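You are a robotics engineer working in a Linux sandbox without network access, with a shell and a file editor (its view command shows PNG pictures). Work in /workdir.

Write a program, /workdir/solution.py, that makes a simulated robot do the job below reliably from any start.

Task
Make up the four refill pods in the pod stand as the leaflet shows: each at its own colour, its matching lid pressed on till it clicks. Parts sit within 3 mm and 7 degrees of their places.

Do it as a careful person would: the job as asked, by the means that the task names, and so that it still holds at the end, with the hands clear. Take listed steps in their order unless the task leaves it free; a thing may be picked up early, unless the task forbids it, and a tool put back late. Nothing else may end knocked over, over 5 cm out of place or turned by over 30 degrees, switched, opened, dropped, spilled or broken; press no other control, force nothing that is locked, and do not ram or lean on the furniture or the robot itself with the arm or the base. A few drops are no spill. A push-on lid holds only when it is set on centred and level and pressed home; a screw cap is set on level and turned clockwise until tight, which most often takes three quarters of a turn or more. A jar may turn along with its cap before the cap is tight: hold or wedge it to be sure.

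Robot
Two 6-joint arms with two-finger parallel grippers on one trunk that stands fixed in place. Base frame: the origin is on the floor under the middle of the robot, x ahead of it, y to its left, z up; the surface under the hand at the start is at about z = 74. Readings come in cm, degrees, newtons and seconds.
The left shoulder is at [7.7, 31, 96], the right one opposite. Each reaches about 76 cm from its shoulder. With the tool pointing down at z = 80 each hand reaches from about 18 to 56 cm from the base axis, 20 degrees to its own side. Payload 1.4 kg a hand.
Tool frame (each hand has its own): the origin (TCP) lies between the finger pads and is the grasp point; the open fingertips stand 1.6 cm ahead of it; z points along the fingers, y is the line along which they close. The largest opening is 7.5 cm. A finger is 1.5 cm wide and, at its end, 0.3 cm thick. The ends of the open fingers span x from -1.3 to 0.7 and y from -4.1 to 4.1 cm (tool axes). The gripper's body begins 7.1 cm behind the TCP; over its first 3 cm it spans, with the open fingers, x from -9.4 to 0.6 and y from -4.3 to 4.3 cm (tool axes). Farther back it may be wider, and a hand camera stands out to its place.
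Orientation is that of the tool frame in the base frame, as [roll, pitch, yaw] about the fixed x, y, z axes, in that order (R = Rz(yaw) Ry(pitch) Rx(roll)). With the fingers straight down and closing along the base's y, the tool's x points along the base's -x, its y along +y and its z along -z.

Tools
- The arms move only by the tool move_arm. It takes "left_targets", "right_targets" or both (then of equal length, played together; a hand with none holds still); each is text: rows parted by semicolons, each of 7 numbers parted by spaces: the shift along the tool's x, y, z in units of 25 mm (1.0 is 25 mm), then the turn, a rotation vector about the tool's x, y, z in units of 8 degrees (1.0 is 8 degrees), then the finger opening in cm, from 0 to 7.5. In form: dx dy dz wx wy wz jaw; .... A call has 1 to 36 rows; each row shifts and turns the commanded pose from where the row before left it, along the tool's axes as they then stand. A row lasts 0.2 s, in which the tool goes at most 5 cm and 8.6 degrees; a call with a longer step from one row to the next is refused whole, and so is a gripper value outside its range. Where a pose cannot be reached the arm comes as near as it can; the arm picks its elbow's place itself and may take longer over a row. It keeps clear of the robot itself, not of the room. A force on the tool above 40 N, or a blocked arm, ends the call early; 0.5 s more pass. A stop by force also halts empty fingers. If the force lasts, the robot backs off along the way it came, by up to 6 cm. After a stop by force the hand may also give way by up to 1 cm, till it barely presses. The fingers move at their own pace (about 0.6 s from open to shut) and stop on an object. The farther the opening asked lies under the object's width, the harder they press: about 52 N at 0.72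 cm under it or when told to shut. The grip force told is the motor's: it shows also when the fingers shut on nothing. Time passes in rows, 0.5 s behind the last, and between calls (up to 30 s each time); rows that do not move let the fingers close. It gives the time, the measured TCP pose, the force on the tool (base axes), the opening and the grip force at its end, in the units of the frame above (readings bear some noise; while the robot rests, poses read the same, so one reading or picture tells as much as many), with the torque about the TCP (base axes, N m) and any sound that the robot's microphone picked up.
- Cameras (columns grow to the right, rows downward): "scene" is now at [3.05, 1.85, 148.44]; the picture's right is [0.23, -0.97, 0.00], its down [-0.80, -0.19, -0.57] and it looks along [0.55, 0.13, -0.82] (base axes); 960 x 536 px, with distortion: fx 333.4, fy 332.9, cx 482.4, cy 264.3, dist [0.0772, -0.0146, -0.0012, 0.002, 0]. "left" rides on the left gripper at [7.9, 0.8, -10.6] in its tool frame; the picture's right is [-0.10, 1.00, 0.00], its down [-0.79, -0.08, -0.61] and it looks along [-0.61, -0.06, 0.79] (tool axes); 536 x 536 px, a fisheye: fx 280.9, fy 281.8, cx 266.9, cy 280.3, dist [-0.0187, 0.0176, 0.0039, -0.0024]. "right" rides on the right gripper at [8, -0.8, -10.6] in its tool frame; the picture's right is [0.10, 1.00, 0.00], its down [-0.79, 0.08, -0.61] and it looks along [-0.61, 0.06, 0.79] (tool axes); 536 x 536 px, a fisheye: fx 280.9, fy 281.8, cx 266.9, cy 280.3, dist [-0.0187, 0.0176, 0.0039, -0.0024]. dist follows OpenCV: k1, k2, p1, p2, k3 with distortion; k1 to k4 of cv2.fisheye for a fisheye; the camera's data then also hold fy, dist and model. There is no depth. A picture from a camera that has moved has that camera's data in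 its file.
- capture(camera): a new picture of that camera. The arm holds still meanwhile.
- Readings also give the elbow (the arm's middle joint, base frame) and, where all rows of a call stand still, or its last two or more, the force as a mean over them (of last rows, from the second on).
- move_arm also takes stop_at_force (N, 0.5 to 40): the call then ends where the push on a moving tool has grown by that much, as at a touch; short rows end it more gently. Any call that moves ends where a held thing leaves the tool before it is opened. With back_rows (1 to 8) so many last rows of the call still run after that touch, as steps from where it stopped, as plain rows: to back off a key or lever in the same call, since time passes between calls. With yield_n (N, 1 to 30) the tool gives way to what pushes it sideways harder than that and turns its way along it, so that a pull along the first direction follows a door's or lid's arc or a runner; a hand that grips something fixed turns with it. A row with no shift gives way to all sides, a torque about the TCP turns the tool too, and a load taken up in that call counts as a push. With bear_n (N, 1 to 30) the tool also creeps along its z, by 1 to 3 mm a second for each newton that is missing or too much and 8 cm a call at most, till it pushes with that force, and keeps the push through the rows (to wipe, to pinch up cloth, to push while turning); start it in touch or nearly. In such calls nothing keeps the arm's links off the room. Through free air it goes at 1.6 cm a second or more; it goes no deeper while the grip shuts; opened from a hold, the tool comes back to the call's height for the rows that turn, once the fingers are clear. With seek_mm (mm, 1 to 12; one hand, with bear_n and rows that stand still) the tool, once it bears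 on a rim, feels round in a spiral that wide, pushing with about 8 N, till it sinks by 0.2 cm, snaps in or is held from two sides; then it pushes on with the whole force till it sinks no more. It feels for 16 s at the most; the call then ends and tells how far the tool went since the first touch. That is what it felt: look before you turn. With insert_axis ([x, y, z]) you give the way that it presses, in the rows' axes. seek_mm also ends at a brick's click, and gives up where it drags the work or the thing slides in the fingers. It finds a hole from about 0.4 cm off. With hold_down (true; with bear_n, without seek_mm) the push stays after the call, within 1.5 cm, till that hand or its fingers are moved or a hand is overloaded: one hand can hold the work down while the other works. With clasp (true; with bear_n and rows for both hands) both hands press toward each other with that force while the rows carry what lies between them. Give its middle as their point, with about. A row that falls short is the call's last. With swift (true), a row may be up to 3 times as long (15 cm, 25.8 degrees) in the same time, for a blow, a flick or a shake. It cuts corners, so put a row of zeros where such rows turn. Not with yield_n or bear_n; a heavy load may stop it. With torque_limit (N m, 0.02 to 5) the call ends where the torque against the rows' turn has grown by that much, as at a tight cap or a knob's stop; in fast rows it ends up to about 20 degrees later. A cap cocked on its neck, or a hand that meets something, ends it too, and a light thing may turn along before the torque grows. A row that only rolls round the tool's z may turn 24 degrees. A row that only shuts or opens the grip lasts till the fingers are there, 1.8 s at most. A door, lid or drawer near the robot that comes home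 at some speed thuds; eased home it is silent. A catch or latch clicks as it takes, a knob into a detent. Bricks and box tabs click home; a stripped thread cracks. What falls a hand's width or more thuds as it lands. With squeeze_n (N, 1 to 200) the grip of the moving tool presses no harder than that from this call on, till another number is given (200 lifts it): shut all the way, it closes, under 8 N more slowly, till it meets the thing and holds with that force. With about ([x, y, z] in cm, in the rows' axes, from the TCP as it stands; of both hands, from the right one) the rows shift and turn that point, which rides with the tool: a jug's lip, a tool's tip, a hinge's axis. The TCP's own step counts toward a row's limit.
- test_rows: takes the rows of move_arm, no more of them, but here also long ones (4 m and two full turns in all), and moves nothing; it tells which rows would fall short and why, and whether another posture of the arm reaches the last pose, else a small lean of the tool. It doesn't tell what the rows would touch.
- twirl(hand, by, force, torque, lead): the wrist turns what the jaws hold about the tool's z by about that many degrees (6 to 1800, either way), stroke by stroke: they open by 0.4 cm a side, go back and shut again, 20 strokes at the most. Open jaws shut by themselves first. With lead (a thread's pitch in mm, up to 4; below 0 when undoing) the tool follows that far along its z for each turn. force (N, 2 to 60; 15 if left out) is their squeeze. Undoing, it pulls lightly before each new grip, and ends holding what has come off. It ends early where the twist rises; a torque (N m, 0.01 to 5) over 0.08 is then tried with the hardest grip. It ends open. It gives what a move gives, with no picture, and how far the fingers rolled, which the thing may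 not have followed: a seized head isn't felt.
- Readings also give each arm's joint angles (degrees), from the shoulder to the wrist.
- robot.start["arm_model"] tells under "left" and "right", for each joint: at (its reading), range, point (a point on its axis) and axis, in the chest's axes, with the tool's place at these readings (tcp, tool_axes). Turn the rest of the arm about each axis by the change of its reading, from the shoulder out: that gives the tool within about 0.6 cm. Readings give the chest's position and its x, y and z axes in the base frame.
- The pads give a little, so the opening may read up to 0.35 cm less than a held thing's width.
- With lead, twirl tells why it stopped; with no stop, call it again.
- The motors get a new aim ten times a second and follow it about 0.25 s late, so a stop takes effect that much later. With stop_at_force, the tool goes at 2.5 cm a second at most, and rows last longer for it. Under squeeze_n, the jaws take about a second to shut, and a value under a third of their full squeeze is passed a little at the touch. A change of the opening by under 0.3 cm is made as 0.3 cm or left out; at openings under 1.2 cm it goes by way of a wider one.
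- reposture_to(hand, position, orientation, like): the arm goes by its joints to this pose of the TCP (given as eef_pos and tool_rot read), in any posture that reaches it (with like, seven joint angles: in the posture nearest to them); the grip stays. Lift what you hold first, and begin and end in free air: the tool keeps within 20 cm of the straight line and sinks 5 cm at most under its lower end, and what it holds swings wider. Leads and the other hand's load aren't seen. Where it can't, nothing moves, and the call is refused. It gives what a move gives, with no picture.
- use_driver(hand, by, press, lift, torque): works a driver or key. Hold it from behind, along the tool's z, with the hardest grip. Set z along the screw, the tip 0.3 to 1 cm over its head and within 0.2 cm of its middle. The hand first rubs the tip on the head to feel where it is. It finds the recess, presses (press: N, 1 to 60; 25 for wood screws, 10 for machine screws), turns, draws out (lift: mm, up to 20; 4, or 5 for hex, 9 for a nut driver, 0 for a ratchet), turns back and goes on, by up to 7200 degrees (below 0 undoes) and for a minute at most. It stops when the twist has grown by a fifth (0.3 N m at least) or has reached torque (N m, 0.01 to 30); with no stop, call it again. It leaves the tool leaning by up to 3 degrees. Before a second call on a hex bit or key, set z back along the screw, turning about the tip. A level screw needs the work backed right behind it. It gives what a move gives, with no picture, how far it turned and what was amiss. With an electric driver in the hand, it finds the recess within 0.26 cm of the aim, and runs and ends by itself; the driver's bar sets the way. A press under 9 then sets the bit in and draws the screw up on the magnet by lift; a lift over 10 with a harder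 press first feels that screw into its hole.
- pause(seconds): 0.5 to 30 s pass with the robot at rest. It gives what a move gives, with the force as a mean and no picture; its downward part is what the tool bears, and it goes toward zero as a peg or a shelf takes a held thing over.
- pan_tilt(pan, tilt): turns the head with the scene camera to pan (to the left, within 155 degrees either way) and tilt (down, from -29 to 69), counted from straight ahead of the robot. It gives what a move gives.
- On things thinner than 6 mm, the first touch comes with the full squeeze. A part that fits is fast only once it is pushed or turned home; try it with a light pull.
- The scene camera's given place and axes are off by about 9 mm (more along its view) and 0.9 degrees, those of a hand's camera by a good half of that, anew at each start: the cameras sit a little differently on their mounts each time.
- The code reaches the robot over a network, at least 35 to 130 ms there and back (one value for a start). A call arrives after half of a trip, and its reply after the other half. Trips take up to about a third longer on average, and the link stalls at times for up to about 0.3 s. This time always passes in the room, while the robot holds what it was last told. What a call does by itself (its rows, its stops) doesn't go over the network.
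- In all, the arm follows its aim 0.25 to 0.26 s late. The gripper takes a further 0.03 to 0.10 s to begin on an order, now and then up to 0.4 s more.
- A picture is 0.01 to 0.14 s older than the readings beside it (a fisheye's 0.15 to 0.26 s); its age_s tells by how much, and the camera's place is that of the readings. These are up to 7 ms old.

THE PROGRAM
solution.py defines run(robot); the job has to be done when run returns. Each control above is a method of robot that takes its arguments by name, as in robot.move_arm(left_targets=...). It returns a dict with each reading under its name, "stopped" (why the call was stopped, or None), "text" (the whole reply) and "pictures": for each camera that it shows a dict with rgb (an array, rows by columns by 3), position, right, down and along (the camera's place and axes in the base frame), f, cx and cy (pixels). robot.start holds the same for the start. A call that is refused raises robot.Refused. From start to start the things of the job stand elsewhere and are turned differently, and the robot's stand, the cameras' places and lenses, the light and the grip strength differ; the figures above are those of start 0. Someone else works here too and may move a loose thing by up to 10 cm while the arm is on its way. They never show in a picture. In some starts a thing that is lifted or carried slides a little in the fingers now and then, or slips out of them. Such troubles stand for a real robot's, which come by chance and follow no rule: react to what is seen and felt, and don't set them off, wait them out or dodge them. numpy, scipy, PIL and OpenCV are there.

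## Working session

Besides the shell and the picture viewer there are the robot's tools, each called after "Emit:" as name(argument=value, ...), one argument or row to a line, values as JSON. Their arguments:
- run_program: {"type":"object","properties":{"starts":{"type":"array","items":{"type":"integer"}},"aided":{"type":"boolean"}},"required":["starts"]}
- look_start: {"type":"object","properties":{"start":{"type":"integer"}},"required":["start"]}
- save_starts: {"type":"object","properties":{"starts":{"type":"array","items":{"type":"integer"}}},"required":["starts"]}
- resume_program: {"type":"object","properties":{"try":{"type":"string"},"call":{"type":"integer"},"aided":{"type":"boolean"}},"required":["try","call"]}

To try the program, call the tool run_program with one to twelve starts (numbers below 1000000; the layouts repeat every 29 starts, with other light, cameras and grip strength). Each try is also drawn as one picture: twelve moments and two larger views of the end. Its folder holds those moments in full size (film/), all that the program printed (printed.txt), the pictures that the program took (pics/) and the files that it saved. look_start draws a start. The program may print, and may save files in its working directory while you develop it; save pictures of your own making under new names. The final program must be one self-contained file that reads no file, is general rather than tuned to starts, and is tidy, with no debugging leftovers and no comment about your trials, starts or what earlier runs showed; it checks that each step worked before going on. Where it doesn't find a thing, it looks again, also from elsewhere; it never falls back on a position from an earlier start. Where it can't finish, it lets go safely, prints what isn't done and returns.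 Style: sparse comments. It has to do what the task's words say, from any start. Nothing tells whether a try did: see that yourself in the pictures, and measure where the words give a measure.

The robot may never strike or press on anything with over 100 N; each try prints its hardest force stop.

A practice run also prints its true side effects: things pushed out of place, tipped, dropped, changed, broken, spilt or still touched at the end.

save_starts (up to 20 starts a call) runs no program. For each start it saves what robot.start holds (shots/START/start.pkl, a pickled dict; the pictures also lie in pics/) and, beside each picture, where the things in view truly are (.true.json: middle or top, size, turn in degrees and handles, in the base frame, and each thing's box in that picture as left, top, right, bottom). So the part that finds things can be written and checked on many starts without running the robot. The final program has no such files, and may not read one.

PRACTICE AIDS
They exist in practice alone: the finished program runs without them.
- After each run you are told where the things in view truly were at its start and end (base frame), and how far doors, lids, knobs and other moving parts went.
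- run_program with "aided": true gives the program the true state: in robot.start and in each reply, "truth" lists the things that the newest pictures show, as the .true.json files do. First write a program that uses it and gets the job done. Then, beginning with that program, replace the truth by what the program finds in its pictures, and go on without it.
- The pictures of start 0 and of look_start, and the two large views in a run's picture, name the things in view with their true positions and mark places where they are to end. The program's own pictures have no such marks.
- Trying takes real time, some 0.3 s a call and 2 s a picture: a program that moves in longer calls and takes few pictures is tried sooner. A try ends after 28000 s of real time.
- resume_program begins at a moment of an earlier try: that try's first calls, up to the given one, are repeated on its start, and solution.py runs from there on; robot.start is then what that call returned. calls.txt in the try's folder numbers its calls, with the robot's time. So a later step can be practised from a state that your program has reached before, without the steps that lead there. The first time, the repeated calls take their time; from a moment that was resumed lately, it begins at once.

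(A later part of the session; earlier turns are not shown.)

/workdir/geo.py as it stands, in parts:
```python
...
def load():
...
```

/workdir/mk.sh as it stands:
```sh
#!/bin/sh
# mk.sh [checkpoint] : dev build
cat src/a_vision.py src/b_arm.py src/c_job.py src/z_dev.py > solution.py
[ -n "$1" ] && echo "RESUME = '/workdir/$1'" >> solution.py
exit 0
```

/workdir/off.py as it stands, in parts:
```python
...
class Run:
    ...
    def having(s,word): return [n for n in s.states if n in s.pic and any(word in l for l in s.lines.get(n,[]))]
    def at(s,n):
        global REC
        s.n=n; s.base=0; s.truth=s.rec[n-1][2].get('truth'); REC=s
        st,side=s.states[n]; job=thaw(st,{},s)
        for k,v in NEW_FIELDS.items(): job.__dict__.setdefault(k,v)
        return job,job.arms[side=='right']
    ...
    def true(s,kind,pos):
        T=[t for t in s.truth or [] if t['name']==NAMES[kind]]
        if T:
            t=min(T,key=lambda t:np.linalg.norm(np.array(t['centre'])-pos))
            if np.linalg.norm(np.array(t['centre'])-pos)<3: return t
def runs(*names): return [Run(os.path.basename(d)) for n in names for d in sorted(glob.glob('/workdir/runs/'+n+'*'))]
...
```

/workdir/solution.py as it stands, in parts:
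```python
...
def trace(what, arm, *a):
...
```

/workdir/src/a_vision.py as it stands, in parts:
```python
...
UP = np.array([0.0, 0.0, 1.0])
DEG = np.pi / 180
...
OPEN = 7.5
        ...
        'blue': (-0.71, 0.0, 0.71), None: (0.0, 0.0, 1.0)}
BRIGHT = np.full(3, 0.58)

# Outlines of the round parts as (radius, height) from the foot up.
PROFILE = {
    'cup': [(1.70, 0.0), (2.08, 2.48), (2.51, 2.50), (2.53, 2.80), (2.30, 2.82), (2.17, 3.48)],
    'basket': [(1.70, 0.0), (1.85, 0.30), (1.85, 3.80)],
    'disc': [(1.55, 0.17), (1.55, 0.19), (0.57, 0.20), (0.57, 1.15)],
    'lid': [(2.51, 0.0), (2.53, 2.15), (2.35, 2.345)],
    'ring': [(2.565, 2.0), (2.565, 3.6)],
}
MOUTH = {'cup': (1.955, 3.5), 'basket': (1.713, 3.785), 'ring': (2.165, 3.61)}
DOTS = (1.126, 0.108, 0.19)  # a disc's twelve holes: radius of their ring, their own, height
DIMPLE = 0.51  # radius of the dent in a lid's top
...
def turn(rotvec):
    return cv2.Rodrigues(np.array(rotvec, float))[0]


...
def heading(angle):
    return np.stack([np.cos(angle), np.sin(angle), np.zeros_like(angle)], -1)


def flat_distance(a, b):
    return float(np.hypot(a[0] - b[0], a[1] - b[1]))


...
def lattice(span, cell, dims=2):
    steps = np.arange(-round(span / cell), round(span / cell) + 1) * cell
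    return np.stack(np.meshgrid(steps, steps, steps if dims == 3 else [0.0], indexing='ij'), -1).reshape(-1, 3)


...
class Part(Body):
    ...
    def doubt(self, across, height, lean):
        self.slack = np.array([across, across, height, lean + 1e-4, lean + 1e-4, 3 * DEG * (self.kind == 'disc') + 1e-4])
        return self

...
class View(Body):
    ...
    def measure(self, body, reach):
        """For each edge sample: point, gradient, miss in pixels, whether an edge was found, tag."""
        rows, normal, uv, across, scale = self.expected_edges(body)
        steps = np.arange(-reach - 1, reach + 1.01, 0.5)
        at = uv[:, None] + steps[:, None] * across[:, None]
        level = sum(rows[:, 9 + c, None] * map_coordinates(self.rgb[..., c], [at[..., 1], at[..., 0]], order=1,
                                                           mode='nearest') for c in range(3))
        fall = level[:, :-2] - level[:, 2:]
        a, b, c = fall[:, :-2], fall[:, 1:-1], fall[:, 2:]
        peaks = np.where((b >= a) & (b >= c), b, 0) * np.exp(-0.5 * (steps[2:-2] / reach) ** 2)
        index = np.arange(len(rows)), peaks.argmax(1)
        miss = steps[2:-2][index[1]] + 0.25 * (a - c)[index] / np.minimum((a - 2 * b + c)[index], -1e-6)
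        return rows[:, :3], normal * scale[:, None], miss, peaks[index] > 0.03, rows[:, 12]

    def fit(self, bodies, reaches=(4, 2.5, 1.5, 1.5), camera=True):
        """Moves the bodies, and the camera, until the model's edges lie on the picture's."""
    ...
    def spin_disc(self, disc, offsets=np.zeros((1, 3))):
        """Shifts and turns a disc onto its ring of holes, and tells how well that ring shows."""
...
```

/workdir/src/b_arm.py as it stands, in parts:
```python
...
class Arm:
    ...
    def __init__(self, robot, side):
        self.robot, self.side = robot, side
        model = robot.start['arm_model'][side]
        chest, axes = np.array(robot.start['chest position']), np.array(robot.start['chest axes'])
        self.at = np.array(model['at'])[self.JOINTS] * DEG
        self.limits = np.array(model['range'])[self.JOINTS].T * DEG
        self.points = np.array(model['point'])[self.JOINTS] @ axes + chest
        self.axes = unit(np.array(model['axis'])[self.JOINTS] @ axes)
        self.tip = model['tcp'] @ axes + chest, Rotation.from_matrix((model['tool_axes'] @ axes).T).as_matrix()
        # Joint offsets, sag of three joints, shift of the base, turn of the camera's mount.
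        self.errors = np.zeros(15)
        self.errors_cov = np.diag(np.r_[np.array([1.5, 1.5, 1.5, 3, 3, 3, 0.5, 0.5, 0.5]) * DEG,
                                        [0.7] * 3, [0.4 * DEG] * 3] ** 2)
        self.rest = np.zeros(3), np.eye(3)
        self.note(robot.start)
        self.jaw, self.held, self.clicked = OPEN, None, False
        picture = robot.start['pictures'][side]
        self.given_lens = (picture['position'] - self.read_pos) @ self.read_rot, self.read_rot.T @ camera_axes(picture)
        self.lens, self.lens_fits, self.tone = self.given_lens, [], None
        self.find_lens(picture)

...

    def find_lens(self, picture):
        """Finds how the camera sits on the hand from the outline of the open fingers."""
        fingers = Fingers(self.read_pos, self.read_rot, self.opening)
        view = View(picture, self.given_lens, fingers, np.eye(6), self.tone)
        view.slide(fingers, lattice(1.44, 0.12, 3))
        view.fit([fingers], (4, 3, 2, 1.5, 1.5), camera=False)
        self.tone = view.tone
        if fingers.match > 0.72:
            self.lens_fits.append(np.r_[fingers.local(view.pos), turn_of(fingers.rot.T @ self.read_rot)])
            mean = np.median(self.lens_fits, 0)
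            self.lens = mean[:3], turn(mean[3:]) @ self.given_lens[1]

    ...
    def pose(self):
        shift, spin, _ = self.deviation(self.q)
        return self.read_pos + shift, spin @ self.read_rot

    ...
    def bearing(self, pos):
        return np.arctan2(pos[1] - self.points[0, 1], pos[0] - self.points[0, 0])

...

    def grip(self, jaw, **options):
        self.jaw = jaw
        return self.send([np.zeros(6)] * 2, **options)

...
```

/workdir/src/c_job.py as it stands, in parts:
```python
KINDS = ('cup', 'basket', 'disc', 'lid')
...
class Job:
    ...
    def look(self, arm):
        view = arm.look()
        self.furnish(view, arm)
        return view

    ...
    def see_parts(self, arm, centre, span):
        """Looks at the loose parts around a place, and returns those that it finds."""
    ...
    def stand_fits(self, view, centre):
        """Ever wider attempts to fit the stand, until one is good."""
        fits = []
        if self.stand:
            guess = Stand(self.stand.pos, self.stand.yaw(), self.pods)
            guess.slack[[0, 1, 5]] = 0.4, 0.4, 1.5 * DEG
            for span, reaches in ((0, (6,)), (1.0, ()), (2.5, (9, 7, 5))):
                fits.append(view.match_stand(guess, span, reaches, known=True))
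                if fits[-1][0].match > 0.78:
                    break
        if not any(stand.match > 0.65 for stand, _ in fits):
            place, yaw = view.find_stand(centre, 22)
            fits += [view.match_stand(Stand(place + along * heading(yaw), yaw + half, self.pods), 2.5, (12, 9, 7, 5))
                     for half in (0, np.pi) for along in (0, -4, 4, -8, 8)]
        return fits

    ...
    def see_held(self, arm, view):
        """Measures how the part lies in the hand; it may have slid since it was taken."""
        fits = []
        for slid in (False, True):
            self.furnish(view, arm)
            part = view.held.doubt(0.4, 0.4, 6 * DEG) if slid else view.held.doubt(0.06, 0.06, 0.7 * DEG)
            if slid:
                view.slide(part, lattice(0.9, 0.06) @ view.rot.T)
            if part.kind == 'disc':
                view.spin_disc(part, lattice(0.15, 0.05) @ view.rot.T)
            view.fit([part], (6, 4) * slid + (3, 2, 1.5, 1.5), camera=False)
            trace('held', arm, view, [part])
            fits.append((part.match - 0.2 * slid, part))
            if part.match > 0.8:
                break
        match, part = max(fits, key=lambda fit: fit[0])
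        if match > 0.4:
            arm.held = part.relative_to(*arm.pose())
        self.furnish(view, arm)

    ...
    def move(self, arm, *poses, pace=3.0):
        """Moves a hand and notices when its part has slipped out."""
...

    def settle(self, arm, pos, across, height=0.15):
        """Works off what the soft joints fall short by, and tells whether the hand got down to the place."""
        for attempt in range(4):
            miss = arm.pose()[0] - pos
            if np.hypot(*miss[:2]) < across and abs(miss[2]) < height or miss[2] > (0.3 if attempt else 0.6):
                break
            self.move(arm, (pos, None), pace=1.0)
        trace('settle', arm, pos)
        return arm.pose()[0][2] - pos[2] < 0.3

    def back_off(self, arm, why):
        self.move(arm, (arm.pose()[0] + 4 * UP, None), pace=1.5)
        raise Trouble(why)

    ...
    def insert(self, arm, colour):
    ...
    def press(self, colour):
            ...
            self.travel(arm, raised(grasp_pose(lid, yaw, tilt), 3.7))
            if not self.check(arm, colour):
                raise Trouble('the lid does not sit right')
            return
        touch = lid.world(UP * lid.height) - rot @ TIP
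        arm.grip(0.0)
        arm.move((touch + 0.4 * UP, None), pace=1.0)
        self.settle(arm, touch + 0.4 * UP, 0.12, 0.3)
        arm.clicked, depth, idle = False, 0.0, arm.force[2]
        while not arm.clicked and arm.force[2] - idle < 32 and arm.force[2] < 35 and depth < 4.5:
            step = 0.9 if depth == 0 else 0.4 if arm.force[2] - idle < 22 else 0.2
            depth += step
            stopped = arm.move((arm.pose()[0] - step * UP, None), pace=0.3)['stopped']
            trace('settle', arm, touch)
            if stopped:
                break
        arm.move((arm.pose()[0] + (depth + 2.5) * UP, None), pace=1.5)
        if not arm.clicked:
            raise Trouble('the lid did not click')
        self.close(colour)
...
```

View /workdir/tmp/a.png

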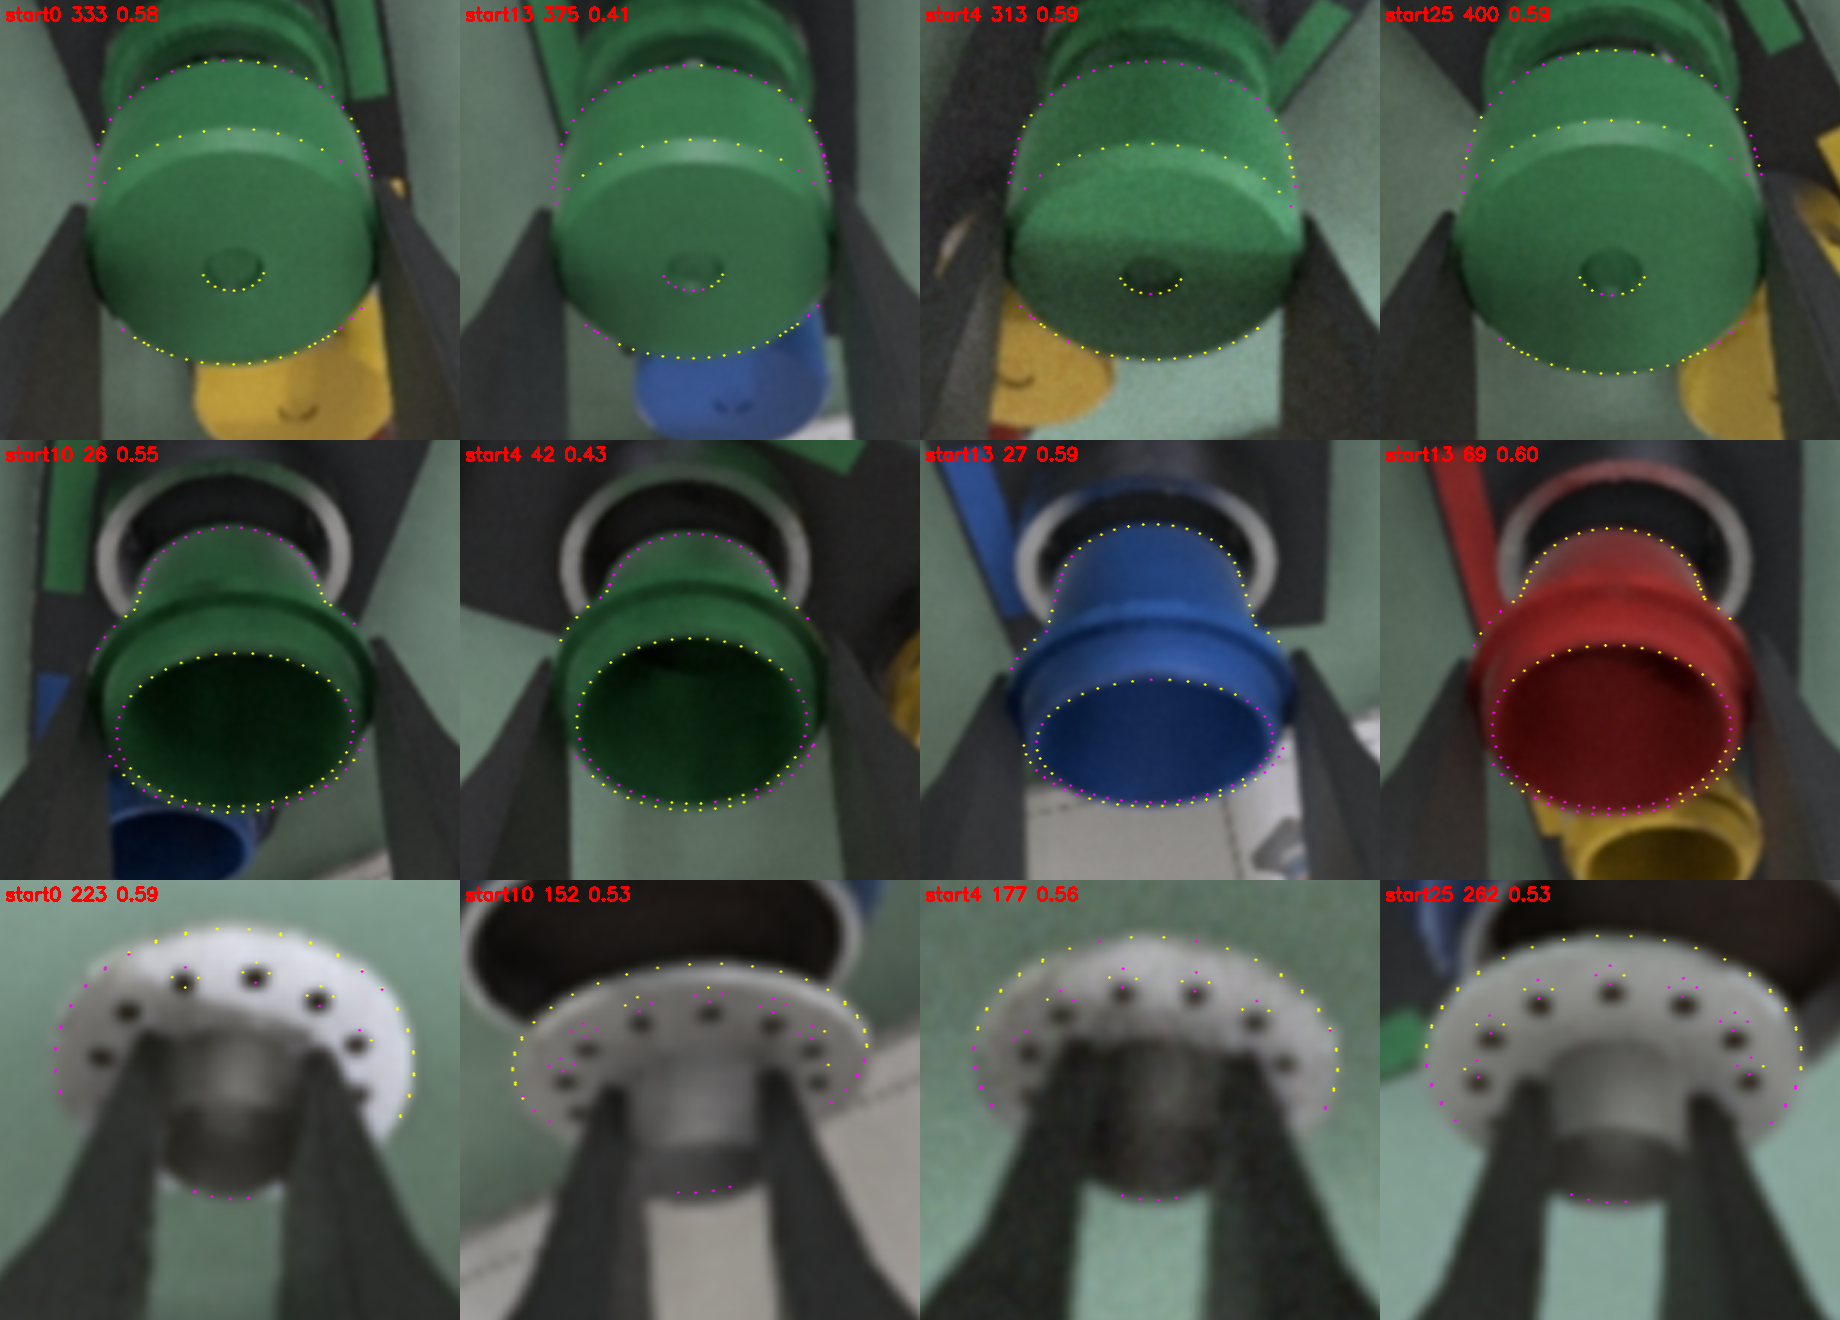

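```bash
cd /workdir; python3 - <<'E'
p='src/a_vision.py'; s=open(p).read()
a=s.index("        level = sum(rows[:, 9 + c, None]"); b=s.index("        a, b, c = fall[:, :-2]")
s=s[:a]+"""        level = np.stack([map_coordinates(self.rgb[..., c], [at[..., 1], at[..., 0]], order=1, mode='nearest')
                          for c in range(3)], -1)
        change = level[:, :-2] - level[:, 2:]
        fall = (change * rows[:, None, 9:12]).sum(2) + ANY_EDGE * np.linalg.norm(change, axis=2)
"""+s[b:]
s=s.replace("BRIGHT = np.full(3, 0.58)\n","BRIGHT = np.full(3, 0.58)\nANY_EDGE = 0.0  # weight of an edge of any colour beside that of the expected one\n")
s=s.replace("peaks[index] > 0.03,","peaks[index] > 0.03 + 0.02 * ANY_EDGE,")
open(p,'w').write(s)
E
./mk.sh; cat > tmp/t11.py <<'E'
import sys; sys.path.insert(0,'/workdir')
import off
from off import *
import collections
V=[]
for r in runs('010'):
    seen=set()
    for n in r.having('held'):
        job,arm=r.at(n); v=job.look(arm); v.layers=None
        V.append((v,copy(v.held),r.name,n))
pickle.dump(len(V),open('n.pkl','wb'))
def ev(kinds):
    S=collections.defaultdict(list)
    for v,h,name,n in V:
        if h.kind not in kinds: continue
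        out=[]
        for slid in (0,1):
            p=copy(h); v.held=p; v.occluders=[p]
            p.doubt(.4,.4,6*DEG) if slid else p.doubt(.06,.06,.7*DEG)
            if p.kind=='disc': v.spin_disc(p,lattice(.15,.05)@v.rot.T)
            v.fit([p],(3,2,1.5,1.5),camera=False); out.append(p)
        B=turn(UP*np.arctan2(*(h.pos-v.pos)[1::-1]))
        S[h.kind+('G' if h.colour=='green' else '')].append(np.r_[out[0].match,out[1].match,(out[1].pos-h.pos)@B,((out[1].rot[:,2]-h.rot[:,2])@B)[:2]/DEG])
    for k,a in sorted(S.items()):
        a=np.array(a); print('  ',k,len(a),'match',np.percentile(a[:,0],[5,50]),'loose',np.percentile(a[:,1],[5,50]),'mean',np.median(a[:,2:],0),'sd',(np.percentile(a[:,2:],84,0)-np.percentile(a[:,2:],16,0))/2)
for w in (0,.4,.7,1.0):
    off.ANY_EDGE=w; print(w); ev(KINDS)
off.ANY_EDGE=.7
for lo,r,dz,dr in ((.17,1.55,.19,1.126),(.05,1.55,.19,1.126),(0,1.55,.2,1.126),(0,1.57,.2,1.126),(0.,1.53,.2,1.126),(0,1.55,.25,1.126),(0,1.55,.2,1.10)):
    off.PROFILE['disc']=[(r,lo),(r,dz),(.57,dz+.01),(.57,1.15)]; off.DOTS=(dr,.108,dz); print(lo,r,dz,dr); ev(['disc'])
E
python3 tmp/t11.py
```

```text
0
   basket 25 match [0.71 0.83] loose [0.69 0.88] mean [ 0.11  0.03 -0.03  0.42 -0.49] sd [0.11 0.04 0.14 0.45 0.59]
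   cup 21 match [0.6  0.73] loose [0.62 0.76] mean [ 0.03  0.02 -0.02  0.35 -0.6 ] sd [0.05 0.02 0.04 0.24 0.55]
   cupG 6 match [0.46 0.6 ] loose [0.57 0.65] mean [ 0.32  0.02 -0.22 -1.27 -0.32] sd [0.07 0.02 0.08 0.32 0.4 ]
   disc 40 match [0.56 0.75] loose [0.59 0.79] mean [-0.09 -0.    0.13 -2.5   1.06] sd [0.1  0.02 0.14 1.85 1.24]
   lid 34 match [0.66 0.81] loose [0.75 0.86] mean [ 0.18  0.   -0.11 -0.79  0.26] sd [0.13 0.02 0.11 0.59 0.36]
   lidG 12 match [0.5  0.63] loose [0.56 0.67] mean [ 0.14  0.01 -0.13 -0.68 -0.1 ] sd [0.05 0.02 0.07 0.47 0.73]
0.4
   basket 25 match [0.71 0.85] loose [0.64 0.85] mean [ 0.11  0.03 -0.03  0.36 -0.49] sd [0.11 0.05 0.14 0.41 0.82]
   cup 21 match [0.65 0.74] loose [0.63 0.74] mean [-0.    0.02 -0.    0.62 -0.63] sd [0.07 0.02 0.04 0.22 0.68]
   cupG 6 match [0.63 0.72] loose [0.61 0.73] mean [ 0.02  0.02 -0.02  0.96 -0.28] sd [0.06 0.03 0.03 0.18 0.41]
   disc 40 match [0.57 0.75] loose [0.61 0.8 ] mean [-0.09 -0.    0.14 -2.51  1.09] sd [0.12 0.02 0.13 2.06 1.2 ]
   lid 34 match [0.71 0.86] loose [0.76 0.88] mean [ 0.17  0.   -0.09 -0.69  0.17] sd [0.12 0.02 0.09 0.53 0.37]
   lidG 12 match [0.68 0.76] loose [0.76 0.8 ] mean [ 0.11  0.01 -0.11 -0.6   0.31] sd [0.05 0.03 0.06 0.35 0.5 ]
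0.7
   basket 25 match [0.71 0.85] loose [0.66 0.85] mean [ 0.1   0.03 -0.03  0.34 -0.49] sd [0.1  0.05 0.14 0.49 0.87]
   cup 21 match [0.64 0.73] loose [0.61 0.73] mean [-0.01  0.02 -0.    0.64 -0.49] sd [0.08 0.03 0.05 0.24 0.63]
   cupG 6 match [0.6 0.7] loose [0.62 0.72] mean [ 0.03  0.02 -0.03  1.   -0.3 ] sd [0.06 0.03 0.03 0.18 0.39]
   disc 40 match [0.58 0.76] loose [0.62 0.81] mean [-0.06  0.    0.11 -2.59  1.07] sd [0.12 0.02 0.12 2.23 1.2 ]
   lid 34 match [0.68 0.85] loose [0.71 0.88] mean [ 0.16  0.01 -0.1  -0.65  0.17] sd [0.12 0.02 0.08 0.56 0.38]
   lidG 12 match [0.67 0.77] loose [0.76 0.81] mean [ 0.11  0.01 -0.11 -0.6   0.23] sd [0.05 0.03 0.06 0.34 0.5 ]
1.0
   basket 25 match [0.71 0.85] loose [0.66 0.85] mean [ 0.1   0.03 -0.03  0.34 -0.49] sd [0.1  0.05 0.14 0.48 0.87]
   cup 21 match [0.64 0.72] loose [0.63 0.74] mean [-0.    0.02 -0.01  0.71 -0.49] sd [0.08 0.03 0.05 0.25 0.64]
   cupG 6 match [0.59 0.72] loose [0.63 0.71] mean [ 0.03  0.02 -0.03  0.99 -0.29] sd [0.06 0.03 0.03 0.16 0.4 ]
   disc 40 match [0.69 0.84] loose [0.74 0.87] mean [-0.06  0.    0.08 -2.39  0.94] sd [0.1  0.02 0.09 2.89 0.97]
   lid 34 match [0.66 0.85] loose [0.73 0.88] mean [ 0.16  0.   -0.1  -0.65  0.18] sd [0.11 0.02 0.07 0.53 0.41]
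   lidG 12 match [0.68 0.77] loose [0.76 0.81] mean [ 0.1   0.01 -0.11 -0.58  0.27] sd [0.05 0.03 0.06 0.32 0.51]
0.17 1.55 0.19 1.126
   disc 40 match [0.58 0.76] loose [0.62 0.81] mean [-0.06  0.    0.11 -2.59  1.07] sd [0.12 0.02 0.12 2.23 1.2 ]
0.05 1.55 0.19 1.126
   disc 40 match [0.61 0.85] loose [0.71 0.87] mean [-0.    0.01  0.07  0.15  0.47] sd [0.1  0.02 0.11 2.15 0.9 ]
0 1.55 0.2 1.126
   disc 40 match [0.57 0.89] loose [0.64 0.9 ] mean [0.03 0.01 0.03 0.71 0.58] sd [0.1  0.02 0.1  1.77 1.01]
0 1.57 0.2 1.126
   disc 40 match [0.51 0.87] loose [0.57 0.92] mean [ 0.15  0.01 -0.06  0.8   0.82] sd [0.1  0.02 0.1  1.84 1.18]
0.0 1.53 0.2 1.126
   disc 40 match [0.62 0.85] loose [0.67 0.88] mean [-0.08  0.01  0.12  0.78  0.47] sd [0.1  0.02 0.13 1.84 1.08]
0 1.55 0.25 1.126
   disc 40 match [0.54 0.88] loose [0.58 0.92] mean [ 0.09  0.01 -0.05  0.88  0.56] sd [0.09 0.02 0.09 1.82 0.97]
0 1.55 0.2 1.1
   disc 40 match [0.53 0.87] loose [0.57 0.92] mean [0.03 0.01 0.05 0.72 0.56] sd [0.1  0.02 0.09 1.77 1.05]
```

```bash
cd /workdir; sed -i 's/^ANY_EDGE = 0.0/ANY_EDGE = 0.45/; s/peaks\[index\] > 0.03 + 0.02 \* ANY_EDGE,/peaks[index] > 0.04,/' src/a_vision.py
sed -i "s/'disc': \[(1.55, 0.17), (1.55, 0.19), (0.57, 0.20), (0.57, 1.15)\]/'disc': [(1.55, 0.02), (1.55, 0.20), (0.57, 0.21), (0.57, 1.15)]/; s/^DOTS = (1.126, 0.108, 0.19)/DOTS = (1.12, 0.108, 0.21)/" src/a_vision.py; ./mk.sh
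python3 - <<'E'
s=open('/workdir/tmp/t11.py').read()
s=s[:s.index("for w in (0")]+'''
ev(['disc'])
for prof in ([(2.51,0),(2.53,2.15),(2.35,2.345)],[(2.49,0),(2.50,2.15),(2.32,2.345)],[(2.51,0),(2.51,2.15),(2.31,2.345)],[(2.51,0.03),(2.51,2.13),(2.33,2.32)],[(2.51,0),(2.51,2.10),(2.31,2.30)],[(2.50,0),(2.50,2.12),(2.30,2.34)]):
    off.PROFILE['lid']=prof; print(prof)
    for v,h,_,_ in V:
        if h.kind=='lid': h.height=prof[-1][1]
    ev(['lid'])
for m in ((1.713,3.785),(1.70,3.785),(1.69,3.8),(1.713,3.75)):
    off.MOUTH['basket']=m; print(m); ev(['basket'])
'''
open('/workdir/tmp/t12.py','w').write(s)
E
python3 tmp/t12.py; grep -h -m1 -o "'name': 'pod lid'[^}]*" -r runs/010_start0/printed.txt; python3 - <<'E'
import pickle
L=pickle.load(open('/workdir/runs/010_start0/rec.pkl','rb'))
for t in L['start']['truth']: 
    if t['name'] in('pod lid','coffee basket','spreader disc','pod cup'): print(t['name'],t.get('size'),t['foot_top_z'])
E
```

```text
   disc 40 match [0.56 0.88] loose [0.64 0.9 ] mean [0.03 0.01 0.03 0.38 0.73] sd [0.09 0.02 0.08 1.54 0.91]
[(2.51, 0), (2.53, 2.15), (2.35, 2.345)]
   lid 34 match [0.71 0.84] loose [0.76 0.89] mean [ 0.16  0.   -0.1  -0.68  0.18] sd [0.12 0.02 0.09 0.53 0.35]
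   lidG 12 match [0.68 0.77] loose [0.76 0.81] mean [ 0.11  0.01 -0.11 -0.57  0.39] sd [0.05 0.03 0.06 0.34 0.49]
[(2.49, 0), (2.5, 2.15), (2.32, 2.345)]
   lid 34 match [0.72 0.9 ] loose [0.84 0.91] mean [ 0.1   0.   -0.02 -1.02  0.25] sd [0.11 0.02 0.1  0.56 0.38]
   lidG 12 match [0.75 0.82] loose [0.77 0.84] mean [ 0.04  0.01 -0.03 -0.95  0.21] sd [0.05 0.02 0.06 0.32 0.47]
[(2.51, 0), (2.51, 2.15), (2.31, 2.345)]
   lid 34 match [0.72 0.85] loose [0.79 0.89] mean [ 0.15  0.   -0.05 -1.3   0.23] sd [0.11 0.02 0.09 0.6  0.35]
   lidG 12 match [0.73 0.78] loose [0.72 0.8 ] mean [ 0.09 -0.   -0.05 -1.2   0.37] sd [0.06 0.02 0.05 0.35 0.53]
[(2.51, 0.03), (2.51, 2.13), (2.33, 2.32)]
   lid 34 match [0.71 0.83] loose [0.73 0.85] mean [ 0.11  0.   -0.02 -0.92  0.25] sd [0.12 0.02 0.09 0.62 0.39]
   lidG 12 match [0.69 0.77] loose [0.69 0.77] mean [ 0.06 -0.01 -0.01 -0.82  0.45] sd [0.06 0.02 0.06 0.34 0.58]
[(2.51, 0), (2.51, 2.1), (2.31, 2.3)]
   lid 34 match [0.69 0.84] loose [0.75 0.85] mean [ 0.1  -0.    0.02 -1.02  0.28] sd [0.12 0.02 0.09 0.64 0.37]
   lidG 12 match [0.7  0.77] loose [0.68 0.77] mean [ 0.06 -0.01  0.03 -0.9   0.54] sd [0.05 0.02 0.05 0.33 0.63]
[(2.5, 0), (2.5, 2.12), (2.3, 2.34)]
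   lid 34 match [0.7  0.87] loose [0.79 0.9 ] mean [ 0.11  0.   -0.01 -0.99  0.24] sd [0.12 0.02 0.09 0.61 0.34]
   lidG 12 match [0.73 0.81] loose [0.72 0.82] mean [ 0.06  0.   -0.02 -0.93  0.29] sd [0.05 0.02 0.05 0.38 0.55]
(1.713, 3.785)
   basket 25 match [0.71 0.85] loose [0.64 0.85] mean [ 0.11  0.03 -0.03  0.36 -0.49] sd [0.11 0.05 0.14 0.41 0.82]
(1.7, 3.785)
   basket 25 match [0.72 0.85] loose [0.71 0.88] mean [ 0.05  0.03  0.02  0.28 -0.48] sd [0.11 0.04 0.12 0.4  0.47]
(1.69, 3.8)
   basket 25 match [0.72 0.88] loose [0.72 0.88] mean [ 0.01  0.03  0.03  0.23 -0.45] sd [0.1  0.03 0.11 0.35 0.37]
(1.713, 3.75)
   basket 25 match [0.43 0.83] loose [0.64 0.85] mean [ 0.12  0.03  0.01  0.35 -0.49] sd [0.11 0.04 0.13 0.41 0.54]
pod cup [5.1, 5.1, 3.5] [74.4, 77.9]
coffee basket [3.7, 3.7, 3.8] [74.4, 78.2]
spreader disc [3.1, 3.1, 1.2] [74.4, 75.6]
pod cup [5.1, 5.1, 3.5] [74.4, 77.9]
coffee basket [3.7, 3.7, 3.8] [74.4, 78.2]
spreader disc [3.1, 3.1, 1.2] [74.4, 75.6]
pod cup [5.1, 5.1, 3.5] [74.4, 77.9]
coffee basket [3.7, 3.7, 3.8] [74.4, 78.2]
spreader disc [3.1, 3.1, 1.2] [74.4, 75.6]
pod cup [5.1, 5.1, 3.5] [74.4, 77.9]
coffee basket [3.7, 3.7, 3.8] [74.4, 78.2]
spreader disc [3.1, 3.1, 1.2] [74.4, 75.6]
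pod lid [5.1, 5.1, 2.4] [74.4, 76.7]
pod lid [5.1, 5.1, 2.4] [74.4, 76.7]
pod lid [5.1, 5.1, 2.4] [74.4, 76.7]
```

```bash
cd /workdir; python3 - <<'E'
p='src/a_vision.py'; s=open(p).read()
s=s.replace("'lid': [(2.51, 0.0), (2.53, 2.15), (2.35, 2.345)]","'lid': [(2.49, 0.0), (2.50, 2.15), (2.32, 2.345)]").replace("'basket': (1.713, 3.785)","'basket': (1.70, 3.79)")
open(p,'w').write(s)
p='src/b_arm.py'; s=open(p).read()
s=s.replace('''    def grip(self, jaw''','''    def offset_aim(self, pos):
        """Where to aim a small correction: the shoulder sticks in it, so a stretched arm goes too far out and up."""
        out = heading(self.bearing(pos))
        stretch = np.clip(flat_distance(pos, self.points[0]) / 20 - 1.6, 0, 1)
        return pos - np.clip((pos - self.pose()[0]) @ out, -0.3, 0.3) * stretch / (1 + 0.6 * stretch) * (0.6 * out + 0.9 * UP)

    def grip(self, jaw''')
open(p,'w').write(s)
p='src/c_job.py'; s=open(p).read()
a=s.index("    def settle(self"); b=s.index("    def back_off")
s=s[:a]+'''    def settle(self, arm, pos, across, height=0.15):
        """Works off what the soft joints fall short by, and tells whether the hand got down to the place."""
        for _ in range(5):
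            miss = arm.pose()[0] - pos
            if np.hypot(*miss[:2]) < across and abs(miss[2]) < height or arm.load() > 6 or miss[2] > 1.0:
                break
            self.move(arm, (arm.offset_aim(pos), None), pace=1.0)
        trace('settle', arm, pos)
        return arm.pose()[0][2] - pos[2] < max(0.3, height)

'''+s[b:]
s=s.replace("""        fits = []
        for slid in (False, True):""","""        fits = []
        for slid in (False, True):""")
s=s.replace("""            fits.append((part.match - 0.2 * slid, part))
            if part.match > 0.8:
                break
        match, part = max(fits, key=lambda fit: fit[0])
        if match > 0.4:
""","""            fits.append(part)
            if part.match > 0.8:
                break
        part = fits[-1] if fits[-1].match > fits[0].match + 0.15 else fits[0]
        if part.match > 0.5:
""")
s=s.replace("""        arm.clicked, depth, idle = False, 0.0, arm.force[2]
        while not arm.clicked and arm.force[2] - idle < 32 and arm.force[2] < 35 and depth < 4.5:
            step = 0.9 if depth == 0 else 0.4 if arm.force[2] - idle < 22 else 0.2
""","""        arm.clicked, depth = False, 0.0
        while not arm.clicked and arm.load() < 32 and arm.force[2] < 35 and depth < 4.5:
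            step = 0.9 if depth == 0 else 0.4 if arm.load() < 22 else 0.2
""")
open(p,'w').write(s)
p='src/b_arm.py'; s=open(p).read()
s=s.replace('''    def find_lens(self''','''    def load(self):
        """How much harder the hand is pushed up than it was in free air, at its last look."""
        return self.force[2] - self.idle

    def find_lens(self''')
s=s.replace("""        self.rest = np.zeros(3), np.eye(3)
        basis =""","""        self.rest, self.idle = (np.zeros(3), np.eye(3)), self.force[2]
        basis =""")
s=s.replace("self.jaw, self.held, self.clicked = OPEN, None, False","self.jaw, self.held, self.clicked, self.idle = OPEN, None, False, 0.0")
open(p,'w').write(s)
E
./mk.sh; python3 -c "import ast;ast.parse(open('solution.py').read())"; cat > tmp/t13.py <<'E'
import sys; sys.path.insert(0,'/workdir')
from off import *
import collections
# regression: parts found before vs now
for r in runs(*sys.argv[1:]):
    miss=0;tot=0;extra=0;ms=collections.defaultdict(list)
    for n in r.having('parts')[::2]:
        job,arm=r.at(n); old=[x.split() for x in [l for l in r.lines[n] if 'parts' in l][0].split('|')[1].strip().split('; ') if x]
        c=np.array([float(old[0][-4]),float(old[0][-3]),74]) if old else arm.pose()[0]
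        f=job.see_parts(arm,arm.pose()[0],20)
        for p in f: ms[p.kind].append((p.match,p.pos[2]))
        for o in old:
            tot+=1
            if not any(p.kind==o[-5] and flat_distance(p.pos,[float(o[-4]),float(o[-3])])<1.5 for p in f): miss+=1; print('miss',r.name,n,o)
        for p in f:
            if r.true(p.kind,p.pos) is None and p.colour!='blue' and len(r.truth or [])<16: print('extra',r.name,n,p,p.pos,p.match)
    print(r.name,tot,miss,{k:np.percentile(np.array(v)[:,0],[0,50]) for k,v in ms.items()})
E
(python3 tmp/t13.py 010_start0 010_start1 > tmp/o1.txt &  python3 tmp/t13.py 010_start2 010_start4 > tmp/o2.txt; wait); cat tmp/o1.txt tmp/o2.txt
```

```text
010_start0 38 0 {'basket': array([0.85, 1.  ]), 'cup': array([0.81, 0.9 ]), 'lid': array([0.82, 0.93]), 'disc': array([0.73, 0.9 ])}
010_start10 45 0 {'basket': array([0.85, 1.  ]), 'cup': array([0.84, 0.92]), 'lid': array([0.81, 0.9 ]), 'disc': array([0.7 , 0.89])}
miss 010_start13 283 ['yellow', 'lid', '50.7', '-6.7', '74.41', 'm0.95']
miss 010_start13 319 ['green', 'lid', '42.8', '-14.4', '74.49', 'm0.74']
010_start13 73 2 {'basket': array([0.85, 1.  ]), 'cup': array([0.8 , 0.87]), 'lid': array([0.69, 0.9 ]), 'disc': array([0.66, 0.87])}
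miss 010_start21 200 ['red', 'lid', '43.6', '-29.9', '74.25', 'm0.63']
010_start21 41 1 {'basket': array([0.88, 1.  ]), 'cup': array([0.81, 0.9 ]), 'lid': array([0.8 , 0.92]), 'disc': array([0.79, 0.82])}
miss 010_start25 238 ['disc', '52.7', '-13.2', '74.41', 'm0.95']
010_start25 37 1 {'cup': array([0.85, 0.92]), 'basket': array([0.78, 1.  ]), 'lid': array([0.88, 0.95]), 'disc': array([0.84, 0.85])}
010_start4 37 0 {'cup': array([0.77, 0.87]), 'basket': array([0.93, 1.  ]), 'lid': array([0.68, 0.85]), 'disc': array([0.78, 0.84])}
```

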